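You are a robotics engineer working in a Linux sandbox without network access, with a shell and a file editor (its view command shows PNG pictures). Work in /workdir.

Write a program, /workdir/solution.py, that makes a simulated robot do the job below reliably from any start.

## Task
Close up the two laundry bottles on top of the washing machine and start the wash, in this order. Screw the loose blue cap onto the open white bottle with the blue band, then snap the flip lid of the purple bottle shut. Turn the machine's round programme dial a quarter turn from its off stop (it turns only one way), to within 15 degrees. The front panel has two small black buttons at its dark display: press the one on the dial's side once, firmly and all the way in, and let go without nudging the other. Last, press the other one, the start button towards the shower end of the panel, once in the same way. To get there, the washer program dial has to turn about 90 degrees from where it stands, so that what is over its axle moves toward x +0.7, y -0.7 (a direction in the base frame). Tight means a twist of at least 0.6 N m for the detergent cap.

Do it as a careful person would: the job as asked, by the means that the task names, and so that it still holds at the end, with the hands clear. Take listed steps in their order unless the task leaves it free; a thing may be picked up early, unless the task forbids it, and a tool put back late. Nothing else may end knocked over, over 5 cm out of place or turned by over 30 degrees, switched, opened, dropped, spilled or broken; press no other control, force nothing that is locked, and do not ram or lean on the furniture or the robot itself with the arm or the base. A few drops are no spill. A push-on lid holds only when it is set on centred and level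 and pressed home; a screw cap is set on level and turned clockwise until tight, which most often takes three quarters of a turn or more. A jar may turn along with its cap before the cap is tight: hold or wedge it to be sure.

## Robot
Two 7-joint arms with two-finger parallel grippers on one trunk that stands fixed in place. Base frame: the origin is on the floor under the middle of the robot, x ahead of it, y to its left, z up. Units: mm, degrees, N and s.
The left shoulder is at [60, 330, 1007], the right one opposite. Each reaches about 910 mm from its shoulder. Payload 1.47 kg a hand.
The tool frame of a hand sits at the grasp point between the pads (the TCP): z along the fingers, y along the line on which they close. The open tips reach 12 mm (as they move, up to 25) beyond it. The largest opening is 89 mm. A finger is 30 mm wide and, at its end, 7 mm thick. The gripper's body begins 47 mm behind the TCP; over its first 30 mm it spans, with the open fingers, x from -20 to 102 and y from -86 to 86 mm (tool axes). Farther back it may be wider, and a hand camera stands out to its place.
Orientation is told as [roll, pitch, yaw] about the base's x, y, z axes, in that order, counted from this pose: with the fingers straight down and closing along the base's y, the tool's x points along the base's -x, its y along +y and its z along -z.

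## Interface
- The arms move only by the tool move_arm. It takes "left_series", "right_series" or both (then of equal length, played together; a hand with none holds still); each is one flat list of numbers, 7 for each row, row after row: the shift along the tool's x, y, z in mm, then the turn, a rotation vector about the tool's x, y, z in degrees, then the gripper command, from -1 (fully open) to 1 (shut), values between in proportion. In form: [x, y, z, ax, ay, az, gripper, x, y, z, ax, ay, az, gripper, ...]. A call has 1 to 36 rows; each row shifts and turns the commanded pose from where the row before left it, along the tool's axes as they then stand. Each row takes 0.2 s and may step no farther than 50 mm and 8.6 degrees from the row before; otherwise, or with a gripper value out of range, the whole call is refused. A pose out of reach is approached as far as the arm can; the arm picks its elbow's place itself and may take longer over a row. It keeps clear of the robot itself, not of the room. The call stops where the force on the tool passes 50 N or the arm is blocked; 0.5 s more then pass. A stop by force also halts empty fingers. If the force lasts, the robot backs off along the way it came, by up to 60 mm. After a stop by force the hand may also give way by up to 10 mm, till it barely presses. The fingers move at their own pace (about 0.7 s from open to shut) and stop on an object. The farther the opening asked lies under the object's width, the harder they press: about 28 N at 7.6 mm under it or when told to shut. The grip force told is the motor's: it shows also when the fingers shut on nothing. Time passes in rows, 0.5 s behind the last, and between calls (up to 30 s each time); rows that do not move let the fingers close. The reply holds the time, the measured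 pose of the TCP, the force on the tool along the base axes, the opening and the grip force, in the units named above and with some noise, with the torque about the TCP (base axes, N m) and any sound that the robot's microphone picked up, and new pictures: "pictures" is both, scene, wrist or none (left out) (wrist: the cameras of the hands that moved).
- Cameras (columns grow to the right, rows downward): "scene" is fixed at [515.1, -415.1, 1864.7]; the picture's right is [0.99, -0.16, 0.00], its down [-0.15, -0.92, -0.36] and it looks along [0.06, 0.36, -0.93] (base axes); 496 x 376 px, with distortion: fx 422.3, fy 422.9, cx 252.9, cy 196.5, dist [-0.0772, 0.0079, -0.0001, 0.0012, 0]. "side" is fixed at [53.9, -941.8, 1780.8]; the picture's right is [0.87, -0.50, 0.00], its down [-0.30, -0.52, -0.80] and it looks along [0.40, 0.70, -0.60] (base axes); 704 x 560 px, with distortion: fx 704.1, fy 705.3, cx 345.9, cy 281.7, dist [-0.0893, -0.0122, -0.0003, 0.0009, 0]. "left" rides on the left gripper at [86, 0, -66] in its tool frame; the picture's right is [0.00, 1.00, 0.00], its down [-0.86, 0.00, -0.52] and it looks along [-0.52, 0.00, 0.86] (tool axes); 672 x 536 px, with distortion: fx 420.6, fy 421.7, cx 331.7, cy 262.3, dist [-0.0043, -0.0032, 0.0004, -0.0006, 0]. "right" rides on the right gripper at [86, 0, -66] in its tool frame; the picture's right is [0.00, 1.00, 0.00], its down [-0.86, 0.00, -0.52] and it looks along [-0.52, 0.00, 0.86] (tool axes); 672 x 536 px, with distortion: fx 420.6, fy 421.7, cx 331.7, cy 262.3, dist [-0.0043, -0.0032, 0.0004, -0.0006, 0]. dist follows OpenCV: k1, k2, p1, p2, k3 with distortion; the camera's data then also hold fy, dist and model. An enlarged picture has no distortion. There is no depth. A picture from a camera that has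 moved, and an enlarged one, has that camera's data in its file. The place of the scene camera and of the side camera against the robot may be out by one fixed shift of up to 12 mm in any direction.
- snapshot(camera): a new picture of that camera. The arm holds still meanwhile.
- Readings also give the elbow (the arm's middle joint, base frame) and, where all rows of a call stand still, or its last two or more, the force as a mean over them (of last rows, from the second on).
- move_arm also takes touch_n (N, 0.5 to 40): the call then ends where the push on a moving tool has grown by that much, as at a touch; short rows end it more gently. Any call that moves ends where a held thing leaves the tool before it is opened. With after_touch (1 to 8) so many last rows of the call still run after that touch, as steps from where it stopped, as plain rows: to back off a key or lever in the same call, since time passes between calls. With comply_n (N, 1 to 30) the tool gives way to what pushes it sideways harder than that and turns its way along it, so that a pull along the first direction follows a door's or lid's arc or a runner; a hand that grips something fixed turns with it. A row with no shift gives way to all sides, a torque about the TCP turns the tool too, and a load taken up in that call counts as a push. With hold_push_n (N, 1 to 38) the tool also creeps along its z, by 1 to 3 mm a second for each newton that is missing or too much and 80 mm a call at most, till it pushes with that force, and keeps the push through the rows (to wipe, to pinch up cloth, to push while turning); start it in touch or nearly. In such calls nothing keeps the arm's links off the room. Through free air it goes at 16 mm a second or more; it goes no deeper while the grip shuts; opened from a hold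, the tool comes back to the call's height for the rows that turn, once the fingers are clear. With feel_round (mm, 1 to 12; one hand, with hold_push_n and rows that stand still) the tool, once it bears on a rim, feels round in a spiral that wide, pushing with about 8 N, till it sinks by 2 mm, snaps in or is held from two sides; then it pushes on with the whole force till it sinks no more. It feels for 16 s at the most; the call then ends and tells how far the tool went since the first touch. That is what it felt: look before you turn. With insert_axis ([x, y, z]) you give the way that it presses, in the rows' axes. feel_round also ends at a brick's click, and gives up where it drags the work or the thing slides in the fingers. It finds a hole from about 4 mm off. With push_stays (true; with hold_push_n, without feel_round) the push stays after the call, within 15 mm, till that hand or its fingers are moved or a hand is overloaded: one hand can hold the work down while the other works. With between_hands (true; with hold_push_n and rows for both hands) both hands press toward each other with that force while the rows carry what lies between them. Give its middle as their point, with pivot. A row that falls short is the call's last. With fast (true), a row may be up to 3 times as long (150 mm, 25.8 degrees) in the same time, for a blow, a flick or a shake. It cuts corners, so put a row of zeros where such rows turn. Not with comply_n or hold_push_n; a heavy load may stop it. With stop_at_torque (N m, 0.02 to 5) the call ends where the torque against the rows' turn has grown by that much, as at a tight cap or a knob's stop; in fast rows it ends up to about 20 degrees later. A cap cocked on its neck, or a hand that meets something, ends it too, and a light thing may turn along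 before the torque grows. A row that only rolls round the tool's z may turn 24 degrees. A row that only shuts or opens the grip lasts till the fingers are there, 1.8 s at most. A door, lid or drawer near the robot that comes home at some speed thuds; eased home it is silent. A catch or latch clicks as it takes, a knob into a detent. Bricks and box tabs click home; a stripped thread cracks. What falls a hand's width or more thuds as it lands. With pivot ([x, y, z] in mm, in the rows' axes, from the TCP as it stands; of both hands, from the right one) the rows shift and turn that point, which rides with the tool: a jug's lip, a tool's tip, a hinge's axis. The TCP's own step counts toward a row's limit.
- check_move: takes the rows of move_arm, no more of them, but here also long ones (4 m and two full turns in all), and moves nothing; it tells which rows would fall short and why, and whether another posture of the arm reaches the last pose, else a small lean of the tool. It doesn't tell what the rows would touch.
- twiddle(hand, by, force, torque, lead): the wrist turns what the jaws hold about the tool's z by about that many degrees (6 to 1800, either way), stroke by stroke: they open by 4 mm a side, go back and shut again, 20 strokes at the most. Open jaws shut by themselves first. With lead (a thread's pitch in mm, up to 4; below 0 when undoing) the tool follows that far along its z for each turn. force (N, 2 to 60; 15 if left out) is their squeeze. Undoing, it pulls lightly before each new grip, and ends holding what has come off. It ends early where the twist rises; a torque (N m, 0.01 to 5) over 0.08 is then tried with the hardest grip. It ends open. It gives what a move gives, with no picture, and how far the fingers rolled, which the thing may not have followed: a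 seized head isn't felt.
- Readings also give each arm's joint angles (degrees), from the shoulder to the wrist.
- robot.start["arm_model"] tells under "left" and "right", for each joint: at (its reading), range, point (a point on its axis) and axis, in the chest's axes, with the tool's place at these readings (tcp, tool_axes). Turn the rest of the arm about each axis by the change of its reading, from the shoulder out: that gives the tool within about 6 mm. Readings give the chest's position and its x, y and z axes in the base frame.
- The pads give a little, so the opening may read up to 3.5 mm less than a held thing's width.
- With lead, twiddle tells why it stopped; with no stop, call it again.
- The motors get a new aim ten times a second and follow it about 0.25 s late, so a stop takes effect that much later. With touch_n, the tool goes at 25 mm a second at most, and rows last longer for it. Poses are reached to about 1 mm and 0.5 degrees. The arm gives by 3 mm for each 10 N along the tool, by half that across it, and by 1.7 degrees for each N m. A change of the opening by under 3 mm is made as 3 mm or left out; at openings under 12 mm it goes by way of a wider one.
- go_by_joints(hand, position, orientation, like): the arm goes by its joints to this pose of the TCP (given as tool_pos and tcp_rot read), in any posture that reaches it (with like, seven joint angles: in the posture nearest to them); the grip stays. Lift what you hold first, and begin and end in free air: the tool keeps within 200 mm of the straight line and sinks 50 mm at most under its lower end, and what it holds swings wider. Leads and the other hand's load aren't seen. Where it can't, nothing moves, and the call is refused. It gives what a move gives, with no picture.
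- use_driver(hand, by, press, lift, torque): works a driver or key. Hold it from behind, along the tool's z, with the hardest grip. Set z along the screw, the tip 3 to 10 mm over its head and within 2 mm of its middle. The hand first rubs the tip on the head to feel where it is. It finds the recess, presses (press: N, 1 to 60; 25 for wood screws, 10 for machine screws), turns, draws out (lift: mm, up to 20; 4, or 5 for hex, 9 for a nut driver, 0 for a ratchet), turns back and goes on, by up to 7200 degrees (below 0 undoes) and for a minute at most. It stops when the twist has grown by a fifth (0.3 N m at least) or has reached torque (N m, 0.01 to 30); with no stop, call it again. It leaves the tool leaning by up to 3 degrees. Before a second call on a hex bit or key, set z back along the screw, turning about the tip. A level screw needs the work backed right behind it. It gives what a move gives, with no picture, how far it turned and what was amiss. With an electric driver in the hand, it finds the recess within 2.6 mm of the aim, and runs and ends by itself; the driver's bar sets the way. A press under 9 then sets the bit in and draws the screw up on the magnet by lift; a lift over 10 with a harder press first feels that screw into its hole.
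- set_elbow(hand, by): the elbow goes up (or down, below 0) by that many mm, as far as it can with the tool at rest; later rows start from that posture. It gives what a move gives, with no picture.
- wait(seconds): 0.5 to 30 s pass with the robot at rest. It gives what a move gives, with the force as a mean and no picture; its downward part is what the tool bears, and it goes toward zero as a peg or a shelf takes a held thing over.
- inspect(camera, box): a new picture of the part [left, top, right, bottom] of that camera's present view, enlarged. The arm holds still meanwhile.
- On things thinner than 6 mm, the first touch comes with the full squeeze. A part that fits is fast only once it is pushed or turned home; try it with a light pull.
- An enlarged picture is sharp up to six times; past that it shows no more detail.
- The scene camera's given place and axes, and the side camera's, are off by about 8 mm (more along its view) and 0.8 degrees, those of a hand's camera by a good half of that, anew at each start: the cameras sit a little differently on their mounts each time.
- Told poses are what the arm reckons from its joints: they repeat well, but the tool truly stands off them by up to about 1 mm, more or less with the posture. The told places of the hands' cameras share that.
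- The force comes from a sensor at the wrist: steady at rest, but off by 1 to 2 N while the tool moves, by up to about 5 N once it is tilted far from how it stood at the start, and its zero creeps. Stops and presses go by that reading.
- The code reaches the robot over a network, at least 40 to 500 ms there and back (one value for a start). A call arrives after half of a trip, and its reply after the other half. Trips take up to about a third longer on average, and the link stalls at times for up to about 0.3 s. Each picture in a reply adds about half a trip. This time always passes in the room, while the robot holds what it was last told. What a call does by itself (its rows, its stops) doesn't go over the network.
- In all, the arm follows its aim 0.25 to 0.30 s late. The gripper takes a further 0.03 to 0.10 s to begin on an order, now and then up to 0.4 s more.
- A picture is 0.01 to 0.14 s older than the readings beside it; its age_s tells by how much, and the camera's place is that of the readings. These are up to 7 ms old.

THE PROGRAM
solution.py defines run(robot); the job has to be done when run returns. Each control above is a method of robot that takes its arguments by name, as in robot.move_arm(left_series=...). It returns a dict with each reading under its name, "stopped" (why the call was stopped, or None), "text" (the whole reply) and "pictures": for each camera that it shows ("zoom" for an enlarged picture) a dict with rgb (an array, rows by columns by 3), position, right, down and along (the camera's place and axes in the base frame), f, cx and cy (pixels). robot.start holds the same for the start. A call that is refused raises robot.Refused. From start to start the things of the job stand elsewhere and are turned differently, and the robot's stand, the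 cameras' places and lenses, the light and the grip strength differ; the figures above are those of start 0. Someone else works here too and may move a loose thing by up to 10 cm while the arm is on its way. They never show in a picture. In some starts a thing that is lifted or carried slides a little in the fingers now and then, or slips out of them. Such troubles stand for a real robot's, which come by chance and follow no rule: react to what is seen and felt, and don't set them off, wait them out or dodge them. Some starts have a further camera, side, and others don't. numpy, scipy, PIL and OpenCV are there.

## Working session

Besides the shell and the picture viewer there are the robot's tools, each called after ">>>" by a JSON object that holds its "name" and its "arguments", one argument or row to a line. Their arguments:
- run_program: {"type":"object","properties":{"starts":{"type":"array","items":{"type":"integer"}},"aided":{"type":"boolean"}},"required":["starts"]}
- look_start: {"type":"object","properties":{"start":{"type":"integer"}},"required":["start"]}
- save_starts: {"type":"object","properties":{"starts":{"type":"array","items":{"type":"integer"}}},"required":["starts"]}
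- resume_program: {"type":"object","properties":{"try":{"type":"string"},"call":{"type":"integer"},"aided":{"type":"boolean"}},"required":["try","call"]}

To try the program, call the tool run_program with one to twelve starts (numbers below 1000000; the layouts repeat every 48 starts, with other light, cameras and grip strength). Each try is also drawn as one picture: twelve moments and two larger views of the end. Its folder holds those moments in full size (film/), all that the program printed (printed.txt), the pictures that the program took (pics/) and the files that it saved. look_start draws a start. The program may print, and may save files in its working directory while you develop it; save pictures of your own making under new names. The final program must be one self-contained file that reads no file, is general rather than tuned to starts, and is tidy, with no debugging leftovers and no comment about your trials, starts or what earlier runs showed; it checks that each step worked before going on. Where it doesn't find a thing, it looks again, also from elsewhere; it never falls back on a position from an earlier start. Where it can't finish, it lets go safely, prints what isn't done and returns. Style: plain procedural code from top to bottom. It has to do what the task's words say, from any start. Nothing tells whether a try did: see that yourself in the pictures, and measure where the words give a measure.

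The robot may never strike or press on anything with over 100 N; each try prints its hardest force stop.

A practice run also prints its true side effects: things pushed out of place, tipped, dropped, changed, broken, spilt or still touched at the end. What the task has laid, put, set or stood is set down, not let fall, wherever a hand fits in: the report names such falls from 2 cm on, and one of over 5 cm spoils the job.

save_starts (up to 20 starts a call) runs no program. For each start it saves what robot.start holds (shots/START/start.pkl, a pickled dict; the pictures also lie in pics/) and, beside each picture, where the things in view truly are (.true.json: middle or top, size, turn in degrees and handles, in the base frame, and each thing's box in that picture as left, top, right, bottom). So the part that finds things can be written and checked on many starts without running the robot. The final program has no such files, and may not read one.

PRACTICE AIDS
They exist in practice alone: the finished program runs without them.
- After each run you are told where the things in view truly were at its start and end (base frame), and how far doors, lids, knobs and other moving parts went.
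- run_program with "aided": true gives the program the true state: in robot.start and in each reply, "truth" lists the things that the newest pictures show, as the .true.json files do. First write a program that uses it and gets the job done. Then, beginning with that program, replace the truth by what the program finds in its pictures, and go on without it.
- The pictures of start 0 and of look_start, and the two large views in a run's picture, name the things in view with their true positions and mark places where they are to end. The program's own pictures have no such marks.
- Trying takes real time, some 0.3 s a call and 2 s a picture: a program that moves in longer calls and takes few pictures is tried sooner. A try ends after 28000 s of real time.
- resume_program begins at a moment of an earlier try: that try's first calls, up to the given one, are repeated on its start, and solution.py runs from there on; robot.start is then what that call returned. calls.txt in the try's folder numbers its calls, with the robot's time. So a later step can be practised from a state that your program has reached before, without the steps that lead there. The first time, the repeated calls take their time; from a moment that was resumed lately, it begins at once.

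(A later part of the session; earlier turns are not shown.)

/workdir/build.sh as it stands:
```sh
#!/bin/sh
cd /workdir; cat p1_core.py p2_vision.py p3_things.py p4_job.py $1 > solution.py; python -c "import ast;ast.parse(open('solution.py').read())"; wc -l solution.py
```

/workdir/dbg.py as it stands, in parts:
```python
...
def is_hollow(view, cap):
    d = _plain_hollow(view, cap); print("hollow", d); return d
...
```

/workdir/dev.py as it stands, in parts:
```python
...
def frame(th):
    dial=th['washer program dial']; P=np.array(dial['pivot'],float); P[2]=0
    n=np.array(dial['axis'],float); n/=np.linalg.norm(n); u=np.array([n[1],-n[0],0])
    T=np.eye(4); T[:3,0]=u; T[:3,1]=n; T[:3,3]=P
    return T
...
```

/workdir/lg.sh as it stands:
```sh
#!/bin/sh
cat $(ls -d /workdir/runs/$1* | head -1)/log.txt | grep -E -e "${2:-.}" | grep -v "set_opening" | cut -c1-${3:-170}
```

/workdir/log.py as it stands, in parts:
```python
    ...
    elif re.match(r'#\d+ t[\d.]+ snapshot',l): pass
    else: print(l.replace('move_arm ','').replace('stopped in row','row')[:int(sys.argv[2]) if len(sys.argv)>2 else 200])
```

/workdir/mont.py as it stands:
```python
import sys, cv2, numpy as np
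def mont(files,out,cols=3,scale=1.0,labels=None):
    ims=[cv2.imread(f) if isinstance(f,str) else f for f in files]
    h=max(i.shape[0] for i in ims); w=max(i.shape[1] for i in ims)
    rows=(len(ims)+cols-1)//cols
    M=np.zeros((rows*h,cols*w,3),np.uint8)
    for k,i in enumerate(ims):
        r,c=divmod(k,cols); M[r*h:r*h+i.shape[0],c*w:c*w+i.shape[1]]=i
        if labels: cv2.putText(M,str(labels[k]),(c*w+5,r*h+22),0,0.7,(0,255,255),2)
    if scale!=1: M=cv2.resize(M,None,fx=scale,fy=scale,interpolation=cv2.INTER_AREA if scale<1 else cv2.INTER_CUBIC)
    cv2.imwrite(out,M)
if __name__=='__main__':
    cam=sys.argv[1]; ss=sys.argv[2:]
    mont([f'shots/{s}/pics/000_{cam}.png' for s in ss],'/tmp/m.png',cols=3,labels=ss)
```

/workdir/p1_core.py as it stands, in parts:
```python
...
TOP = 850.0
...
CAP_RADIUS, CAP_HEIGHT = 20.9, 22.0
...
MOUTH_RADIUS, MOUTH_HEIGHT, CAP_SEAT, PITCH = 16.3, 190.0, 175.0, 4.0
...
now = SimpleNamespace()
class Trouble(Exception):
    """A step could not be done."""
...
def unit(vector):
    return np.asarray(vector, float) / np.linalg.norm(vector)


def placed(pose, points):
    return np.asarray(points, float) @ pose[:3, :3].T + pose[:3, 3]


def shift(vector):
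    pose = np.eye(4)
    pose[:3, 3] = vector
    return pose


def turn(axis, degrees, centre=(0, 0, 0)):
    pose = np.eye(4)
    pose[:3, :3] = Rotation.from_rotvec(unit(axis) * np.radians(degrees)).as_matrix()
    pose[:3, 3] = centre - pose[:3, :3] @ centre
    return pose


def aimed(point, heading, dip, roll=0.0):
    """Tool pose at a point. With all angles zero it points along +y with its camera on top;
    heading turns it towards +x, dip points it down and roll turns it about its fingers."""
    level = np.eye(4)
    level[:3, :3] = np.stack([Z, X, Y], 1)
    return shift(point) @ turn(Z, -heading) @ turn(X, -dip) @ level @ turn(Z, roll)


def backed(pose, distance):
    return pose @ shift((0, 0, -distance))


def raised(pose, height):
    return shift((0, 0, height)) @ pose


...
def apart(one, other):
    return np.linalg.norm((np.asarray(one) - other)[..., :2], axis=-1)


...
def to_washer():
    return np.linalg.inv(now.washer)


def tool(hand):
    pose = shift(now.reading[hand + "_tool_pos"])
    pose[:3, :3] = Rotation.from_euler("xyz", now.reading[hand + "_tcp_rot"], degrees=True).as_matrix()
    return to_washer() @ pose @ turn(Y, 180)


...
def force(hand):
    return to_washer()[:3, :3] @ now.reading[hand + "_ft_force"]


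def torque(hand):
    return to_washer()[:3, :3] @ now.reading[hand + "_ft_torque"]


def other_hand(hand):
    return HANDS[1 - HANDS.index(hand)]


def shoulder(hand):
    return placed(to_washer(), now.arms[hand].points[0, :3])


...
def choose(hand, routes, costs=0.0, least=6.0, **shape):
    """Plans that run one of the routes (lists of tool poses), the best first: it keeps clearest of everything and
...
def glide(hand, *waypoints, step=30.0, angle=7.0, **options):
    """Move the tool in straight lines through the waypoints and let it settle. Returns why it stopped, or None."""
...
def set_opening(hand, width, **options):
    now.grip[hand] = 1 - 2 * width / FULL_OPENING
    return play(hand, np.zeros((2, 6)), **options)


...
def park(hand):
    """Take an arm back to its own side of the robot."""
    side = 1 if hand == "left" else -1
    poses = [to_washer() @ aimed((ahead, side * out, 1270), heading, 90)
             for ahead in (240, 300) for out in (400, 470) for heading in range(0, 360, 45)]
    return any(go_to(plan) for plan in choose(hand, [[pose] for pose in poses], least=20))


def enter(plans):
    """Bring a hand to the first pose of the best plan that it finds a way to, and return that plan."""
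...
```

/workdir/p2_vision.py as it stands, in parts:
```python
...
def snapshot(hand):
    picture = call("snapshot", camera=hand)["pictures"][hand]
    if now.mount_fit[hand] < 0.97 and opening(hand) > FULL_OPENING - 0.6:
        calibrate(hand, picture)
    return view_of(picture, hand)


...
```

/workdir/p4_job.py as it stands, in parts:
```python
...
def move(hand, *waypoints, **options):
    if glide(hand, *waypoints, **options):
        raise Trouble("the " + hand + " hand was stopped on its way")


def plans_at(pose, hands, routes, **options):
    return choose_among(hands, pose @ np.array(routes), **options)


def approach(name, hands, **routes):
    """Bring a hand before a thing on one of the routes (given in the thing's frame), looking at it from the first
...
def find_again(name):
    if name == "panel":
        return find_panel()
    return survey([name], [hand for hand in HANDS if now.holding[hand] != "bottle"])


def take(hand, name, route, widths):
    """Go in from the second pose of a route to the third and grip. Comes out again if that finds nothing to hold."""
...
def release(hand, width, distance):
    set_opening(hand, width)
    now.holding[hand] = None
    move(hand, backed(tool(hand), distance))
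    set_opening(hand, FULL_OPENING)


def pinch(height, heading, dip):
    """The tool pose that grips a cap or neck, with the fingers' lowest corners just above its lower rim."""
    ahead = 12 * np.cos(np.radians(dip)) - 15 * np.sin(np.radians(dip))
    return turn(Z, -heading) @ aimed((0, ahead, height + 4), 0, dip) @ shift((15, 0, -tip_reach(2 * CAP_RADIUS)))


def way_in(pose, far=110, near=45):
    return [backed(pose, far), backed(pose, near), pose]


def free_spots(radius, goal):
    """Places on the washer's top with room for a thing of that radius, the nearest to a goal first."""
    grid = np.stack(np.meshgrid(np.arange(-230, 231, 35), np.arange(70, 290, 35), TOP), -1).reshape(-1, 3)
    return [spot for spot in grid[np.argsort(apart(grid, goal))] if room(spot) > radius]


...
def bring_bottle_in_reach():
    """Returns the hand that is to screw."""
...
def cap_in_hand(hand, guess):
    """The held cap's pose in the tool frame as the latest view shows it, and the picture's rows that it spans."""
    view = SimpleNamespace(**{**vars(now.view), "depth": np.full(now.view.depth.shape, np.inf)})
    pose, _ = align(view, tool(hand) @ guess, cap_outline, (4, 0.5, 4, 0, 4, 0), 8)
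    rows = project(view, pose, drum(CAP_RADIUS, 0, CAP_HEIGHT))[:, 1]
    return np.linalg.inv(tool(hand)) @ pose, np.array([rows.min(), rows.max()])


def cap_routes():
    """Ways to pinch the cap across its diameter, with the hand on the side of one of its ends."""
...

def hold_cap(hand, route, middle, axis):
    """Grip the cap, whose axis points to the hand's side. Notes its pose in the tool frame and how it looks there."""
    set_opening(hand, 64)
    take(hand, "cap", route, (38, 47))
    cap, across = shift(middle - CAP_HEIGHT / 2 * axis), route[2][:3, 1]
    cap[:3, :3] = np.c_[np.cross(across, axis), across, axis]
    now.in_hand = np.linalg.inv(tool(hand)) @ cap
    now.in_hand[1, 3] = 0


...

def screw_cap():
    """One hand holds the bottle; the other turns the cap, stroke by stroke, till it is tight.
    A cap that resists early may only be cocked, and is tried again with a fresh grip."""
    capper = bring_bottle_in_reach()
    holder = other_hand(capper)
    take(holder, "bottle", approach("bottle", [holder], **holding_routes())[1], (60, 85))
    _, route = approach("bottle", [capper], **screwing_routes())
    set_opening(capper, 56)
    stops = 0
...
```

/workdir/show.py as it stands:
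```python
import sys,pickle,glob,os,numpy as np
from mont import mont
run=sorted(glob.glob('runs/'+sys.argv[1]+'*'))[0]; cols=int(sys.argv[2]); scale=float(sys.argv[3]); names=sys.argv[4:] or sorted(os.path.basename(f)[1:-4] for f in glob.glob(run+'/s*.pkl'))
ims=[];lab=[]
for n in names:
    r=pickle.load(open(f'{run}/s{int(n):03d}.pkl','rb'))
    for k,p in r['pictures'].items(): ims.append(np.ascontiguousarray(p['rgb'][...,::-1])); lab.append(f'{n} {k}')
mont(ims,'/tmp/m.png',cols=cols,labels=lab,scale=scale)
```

```bash
cd /workdir && ./lg.sh 025_start0 . 150 | sed 's/stopped in row//' | sed -n '/see#54/,/does not go/p' | head -70; python show.py 025_start0 4 0.7 54 58 $(ls runs/025_start0/s06[0-9].pkl runs/025_start0/s07[0-2].pkl | sed 's/.*\/s0//; s/.pkl//')
```

```text
   see#54 cap 1.00 lying [-65.3  71.7 850. ] yaw90.8 err[0.1 2.3]
   see#54 bottle 0.65 none
#56 t104 hold_cap/take {'touch_n': 6} l p[-65.   53.1 880.6] F[-0.2  0.1  0.4] Tz-0.01 w63.7  
hollow False
in hand 0.62 [ 0.8 -0.4 -8.6] tilt 0.8 rows [334.2 490.6]
#59 t108 pick_cap/pick_cap  l p[-65.2  52.9 940.1] F[0. 0. 0.] Tz0.01 w42.9  
   TRUE cap[-65.  69. 931.][136.0, 90]
   go left True head-15 dip35 gap19 res49 score35 calls8 cpu0.2
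   TRUE cap[-197.   -3. 1116.][-77.0, 1]
   see#68 bottle 1.00 [-223.3   91.   850. ] yaw0.0 err[0.4 0.7]
#69 t122 set_cap_on/approach  l p[-202.    10.1 1120.8] F[-0.1  0.1  0.3] Tz0.01 w42.9  
   TRUE cap[-204.   17. 1104.][-78.0, 1]
   see#70 bottle 1.00 [-223.5   90.9  850. ] yaw0.0 err[0.2 0.6]
in hand 0.98 [0.3 0.1 9.3] tilt 0.4 rows [327.9 496.7]
#71 t126 attempt/set_cap_on  l p[-221.8   82.9 1071.1] F[-0.3  0.   0.6] Tz-0.02 w42.9  
   TRUE cap[-224.   90. 1054.][-77.0, 1]
#72 t129 attempt/set_cap_on {'touch_n': 3} l p[-221.7   82.3 1053.7] F[-0.5 -0.2  1.1] Tz0.00 w42.9  STOP  12 (left hand): the force on 
   TRUE cap[-224.   90. 1036.][-77.0, 1]
#73 t131 rim_contact/rim_contact  l p[-221.7   81.7 1053.6] F[-1.3 -0.7  5.7] Tz0.01 w42.9  
   TRUE cap[-223.   90. 1036.][-77.0, 0]
rim contact [-0.9  0.3  0. ]
#74 t132 attempt/set_cap_on  l p[-222.7   83.9 1067.8] F[ 0.2 -0.5  0.4] Tz0.03 w42.9  
   TRUE bottle[-224.   87.  946.][-37.0, 1] cap[-224.   91. 1050.][-77.0, 1]
#75 t135 attempt/set_cap_on {'touch_n': 3} l p[-223.2   83.2 1053.7] F[-0.6  0.1  1. ] Tz0.01 w42.9  STOP  9 (left hand): the force on t
   TRUE bottle[-226.   90.  945.][-37.0, 1] cap[-225.   90. 1037.][-78.0, 1]
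#76 t137 rim_contact/rim_contact  l p[-222.7   82.8 1053.6] F[-2.1 -0.3  6.3] Tz0.04 w42.9  
rim contact [-1.  -0.2  0. ]
#77 t138 attempt/set_cap_on  l p[-224.3   83.1 1067.8] F[ 0.1 -0.4  0.7] Tz0.01 w42.9  
   TRUE bottle[-227.   86.  946.][-38.0, 1] cap[-226.   90. 1051.][-78.0, 1]
#78 t141 attempt/set_cap_on {'touch_n': 3} l p[-224.6   84.2 1055.2] F[-0.7 -0.3  0.8] Tz-0.01 w42.9  STOP  8 (left hand): the force on 
   TRUE bottle[-227.   91.  945.][-38.0, 0] cap[-226.   92. 1038.][-78.0, 0]
#79 t142 rim_contact/rim_contact  l p[-224.6   83.7 1053.3] F[-1.4 -0.3  4.6] Tz-0.02 w42.9  
   TRUE cap[-226.   91. 1036.][-78.0, 0]
rim contact [0.2 1.  0. ]
#80 t144 attempt/set_cap_on  l p[-224.3   85.1 1068.6] F[-0.3 -0.1  0.5] Tz-0.04 w42.9  
   TRUE cap[-226.   92. 1051.][-78.0, 1]
#81 t145 attempt/set_cap_on {'touch_n': 3} l p[-224.5   85.3 1067.9] F[-0.4  0.1  1.2] Tz-0.04 w42.9  STOP  3 (left hand): the force on 
#82 t147 rim_contact/rim_contact  l p[-224.5   85.3 1067.9] F[-0.8  0.3  6.4] Tz-0.04 w42.9  
rim contact [-0.6 -0.8  0. ]
#83 t149 attempt/set_cap_on  l p[-224.9   84.6 1067.9] F[0.3 0.4 3.2] Tz-0.03 w42.9  
#84 t150 attempt/set_cap_on {'touch_n': 3} l p[-224.6   84.7 1067.3] F[-0.2 -0.1  0.7] Tz-0.02 w42.9  STOP  3 (left hand): the force on 
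#85 t152 rim_contact/rim_contact  l p[-224.5   84.7 1064.6] F[-0.1 -0.1  0.6] Tz-0.01 w42.9  
   TRUE cap[-226.   92. 1048.][-78.0, 1]
rim contact [-0.7  0.7  0. ]
#86 t153 attempt/set_cap_on  l p[-225.8   85.4 1071.2] F[-0.3  0.   0.5] Tz-0.03 w42.9  
   TRUE cap[-228.   93. 1054.][-78.0, 1]
#87 t156 attempt/set_cap_on {'touch_n': 3} l p[-226.4   85.9 1053.6] F[-0.9 -0.3  1.4] Tz-0.01 w42.9  STOP  10 (left hand): the force on
   TRUE bottle[-229.   92.  945.][-37.0, 0] cap[-228.   93. 1036.][-78.0, 0]
#88 t158 rim_contact/rim_contact  l p[-226.2   85.9 1053.6] F[-2.1 -0.6  6. ] Tz-0.01 w42.9  
rim contact [-0.9 -0.4  0. ]
#89 t160 attempt/set_cap_on  l p[-227.4   85.7 1068.1] F[-0.1  0.2  1.9] Tz-0.02 w42.9  
   TRUE bottle[-229.   97.  945.][-37.0, 0] cap[-229.   93. 1051.][-77.0, 1]
#90 t161 attempt/set_cap_on {'touch_n': 3} l p[-227.4   85.4 1068.1] F[0.1 0.2 1.7] Tz-0.01 w42.9  STOP  3 (left hand): the force on the
#91 t163 rim_contact/rim_contact  l p[-227.2   85.2 1068. ] F[-0.5 -0.1  5.8] Tz0.01 w42.9  
rim contact [-0.5  0.8  0. ]
#92 t164 attempt/set_cap_on  l p[-228.2   85.9 1068.3] F[ 0.1 -0.3  3.6] Tz-0.03 w42.9  
   TRUE cap[-230.   94. 1051.][-78.0, 1]
#93 t166 attempt/set_cap_on {'touch_n': 3} l p[-228.4   85.9 1068.4] F[-0.1  0.3  2.1] Tz0.01 w42.9  STOP  3 (left hand): the force on t
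#94 t168 rim_contact/rim_contact  l p[-228.1   86.2 1068.3] F[-0.6 -0.6  6.1] Tz-0.01 w42.9  
   TRUE cap[-230.   94. 1051.][-78.0, 0]
rim contact [1.  0.1 0. ]
#95 t169 attempt/set_cap_on  l p[-227.6   86.1 1068.3] F[-0.4  0.1  3.3] Tz-0.01 w42.9  
   TRUE cap[-229.   93. 1051.][-77.0, 1]
#96 t170 attempt/set_cap_on {'touch_n': 3} l p[-227.4   86.1 1068.2] F[-0.3  0.3  2. ] Tz-0.02 w42.9  STOP  3 (left hand): the force on 
#97 t172 rim_contact/rim_contact  l p[-227.2   85.9 1068. ] F[-0.7  0.1  5.8] Tz-0.02 w42.9  
rim contact [0.6 0.8 0. ]
#98 t174 attempt/set_cap_on  l p[-226.9   86.6 1068.1] F[-0.9 -0.8  3.2] Tz-0.05 w42.9  
#99 t175 attempt/set_cap_on {'touch_n': 3} l p[-226.4   87.2 1068. ] F[-0.1 -0.3  1.6] Tz-0.01 w42.9  STOP  3 (left hand): the force on 
#100 t177 rim_contact/rim_contact  l p[-226.5   87.4 1067.9] F[-0.8 -0.2  5.6] Tz0.02 w42.9  
rim contact [0.5 0.9 0. ]
```

View /tmp/m.png

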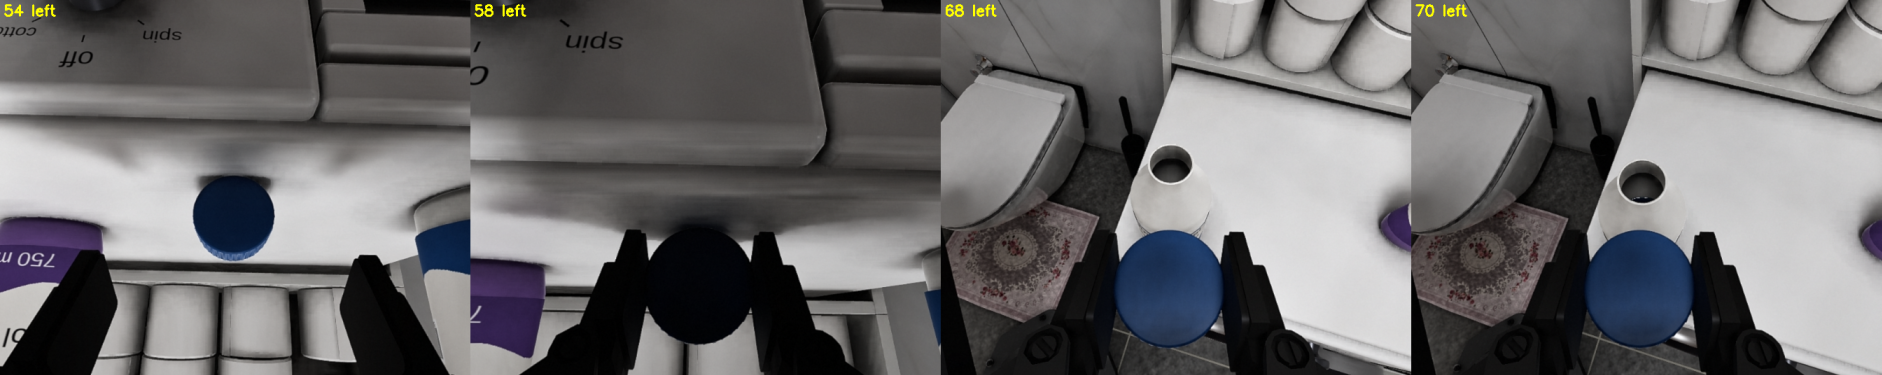

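```bash
cd /workdir && python - <<'E'
s=open('p4_job.py').read()
a=s.index('def hold_cap('); b=s.index('def screw_cap():')
s=s[:a]+'''def take_cap(hand, route, middle, axis):
    """Grip the cap, whose axis points to the hand's side, and note its pose in the tool frame."""
    set_opening(hand, 64)
    take(hand, "cap", route, (38, 47))
    cap, across = shift(middle - CAP_HEIGHT / 2 * axis), route[2][:3, 1]
    cap[:3, :3] = np.c_[np.cross(across, axis), across, axis]
    now.in_hand = np.linalg.inv(tool(hand)) @ cap
    now.in_hand[1, 3] = 0
    now.things.pop("cap", None)


def hand_over(giver):
    """Pass the cap before the chest to the other hand, which takes it by its far end. Returns that hand."""
    taker = other_hand(giver)
    park(taker)
    places = [to_washer() @ aimed((ahead, 0, height), 0 if giver == "left" else 180, dip)
              for ahead in (350, 430) for height in (1200, 1280) for dip in (-15, 15)]
    enter(choose(giver, [[place @ turn(Z, roll) @ np.linalg.inv(now.in_hand)]
                         for place in places for roll in range(0, 360, 45)], least=25))
    cap = tool(giver) @ now.in_hand @ turn(Y, 180, CAP_HEIGHT / 2 * Z)
    route = enter(choose(taker, [way_in(cap @ pinch(0, heading, 35)) for heading in (0, 180)], width=64)).route
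    move(taker, route[1])
    take_cap(taker, route, placed(cap, CAP_HEIGHT / 2 * Z), cap[:3, 2])
    release(giver, 64, 90)
    return taker


def put_cap_down(hand):
    """Stand the held cap on a free spot that is near to both arms."""
    near = (shoulder("left") + shoulder("right")) / 2
    spots = [spot for spot in free_spots(60, near) if apart(spot, now.things["bottle"][:3, 3]) > 120][:12]
    poses = [shift(spot) @ turn(Z, angle) @ np.linalg.inv(now.in_hand) for spot in spots for angle in range(0, 360, 20)]
    plan = enter(choose(hand, [[raised(pose, 70), pose, backed(pose, 90)] for pose in poses],
                        [0.05 * apart(pose[:3, 3], near) for pose in poses], width=64, touch=("washer",)))
    glide(hand, raised(plan.route[1], -6), step=4, touch_n=3)
    now.things["cap"], now.cap_lying = shift((plan.route[1] @ now.in_hand)[:3, 3]), False
    release(hand, 64, 90)


def pick_cap(capper):
    """Lift the cap with the capper, and return how it looks in that hand.
    One that lies on its side, upside down or out of the capper's reach is first stood upright nearby."""
    for _ in range(4):
        if "cap" not in now.things:
            find_again("cap")
        lying, routes = now.cap_lying, cap_routes()
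        hand = capper if plans_at(now.things["cap"], [capper], **routes) else other_hand(capper)
        _, route = approach("cap", [hand], **routes)
        if now.cap_lying != lying:
            move(hand, route[0])
            continue
        foot = now.things["cap"]
        axis = -np.sign(route[2][:3, 2] @ foot[:3, 0]) * foot[:3, 0] if lying else Z
        take_cap(hand, route, foot[:3, 3] + (CAP_RADIUS if lying else CAP_HEIGHT / 2) * Z, axis)
        wrong_end = now.cap_fell and is_hollow(now.view, tool(hand) @ now.in_hand)
        now.view = snapshot(hand)
        first_seen = cap_in_hand(hand, now.in_hand)
        move(hand, route[3], step=15)
        if hand == capper and not lying and not wrong_end:
            return first_seen
        put_cap_down(hand_over(hand) if wrong_end else hand)
    raise Trouble("the cap could not be picked up the right way round")


def bring_cap_over_neck(hand):
    """Fetch the cap, and return the tool pose that holds it just above the neck, allowing for any slide."""
    (first_pose, first_rows), as_taken = pick_cap(hand), now.in_hand
    for _ in range(3):
        planned = now.in_hand
        poses = [turn(Z, angle) @ raised(np.linalg.inv(planned), MOUTH_HEIGHT) for angle in range(0, 360, 15)]
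        routes = [way_in(pose, 110, 90)[:2] + [raised(pose, 10), raised(pose, -15)] for pose in poses]
        _, route = approach("bottle", [hand], routes=routes, touch=("bottle",))
        pose, rows = cap_in_hand(hand, planned @ np.linalg.inv(as_taken) @ first_pose)
        now.in_hand = pose @ np.linalg.inv(first_pose) @ as_taken if np.abs(rows - first_rows).max() > 4 else as_taken
        if planned[:3, 2] @ now.in_hand[:3, 2] > np.cos(np.radians(4)):
            break
    return route[2] @ planned @ np.linalg.inv(now.in_hand)


def rim_contact(hand):
    """Bear down a little on a cap that has landed on the neck's rim. Returns the side on which it bears."""
    slack_force, slack_torque = force(hand), torque(hand)
    glide(hand, raised(tool(hand), -3), step=1)
    lever = tool(hand)[:3, :3] @ now.in_hand[:3, 3] / 1000
    return unit(np.cross(Z, torque(hand) - slack_torque - np.cross(lever, force(hand) - slack_force)) + 1e-6 * X)


def set_cap_on():
    """Set the cap on the bottle's neck; where it lands on the rim, feel for the middle."""
    hand = bring_bottle_in_reach()
    above = bring_cap_over_neck(hand)
    for _ in range(10):
        move(hand, above, step=15)
        if not glide(hand, raised(above, -31), step=2, touch_n=3):
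            break
        if (tool(hand) @ now.in_hand)[2, 3] < TOP + (CAP_SEAT + MOUTH_HEIGHT) / 2:
            now.cap_height = CAP_SEAT
            return release(hand, 64, 90)
        above[:2, 3] = tool(hand)[:2, 3] + 1.3 * rim_contact(hand)[:2]
        move(hand, raised(tool(hand), 20), step=10)
    move(hand, raised(tool(hand), 20), backed(above, 80))
    raise Trouble("the cap does not go onto the neck")


'''+s[b:]
s=s.replace('''    """Set the cap on the bottle's neck; where it lands on the rim, feel for the middle."""
''','''    """Set the cap on the bottle's neck; where it lands on the rim, feel for the middle."""
    if now.cap_height is not None:
        return
''')
open('p4_job.py','w').write(s)
E
./build.sh dbg.py; awk 'length>120{print FILENAME": "FNR": "length}' p[1-4]*.py
```

```text
1557 solution.py
p4_job.py: 81: 121
p4_job.py: 417: 128
```

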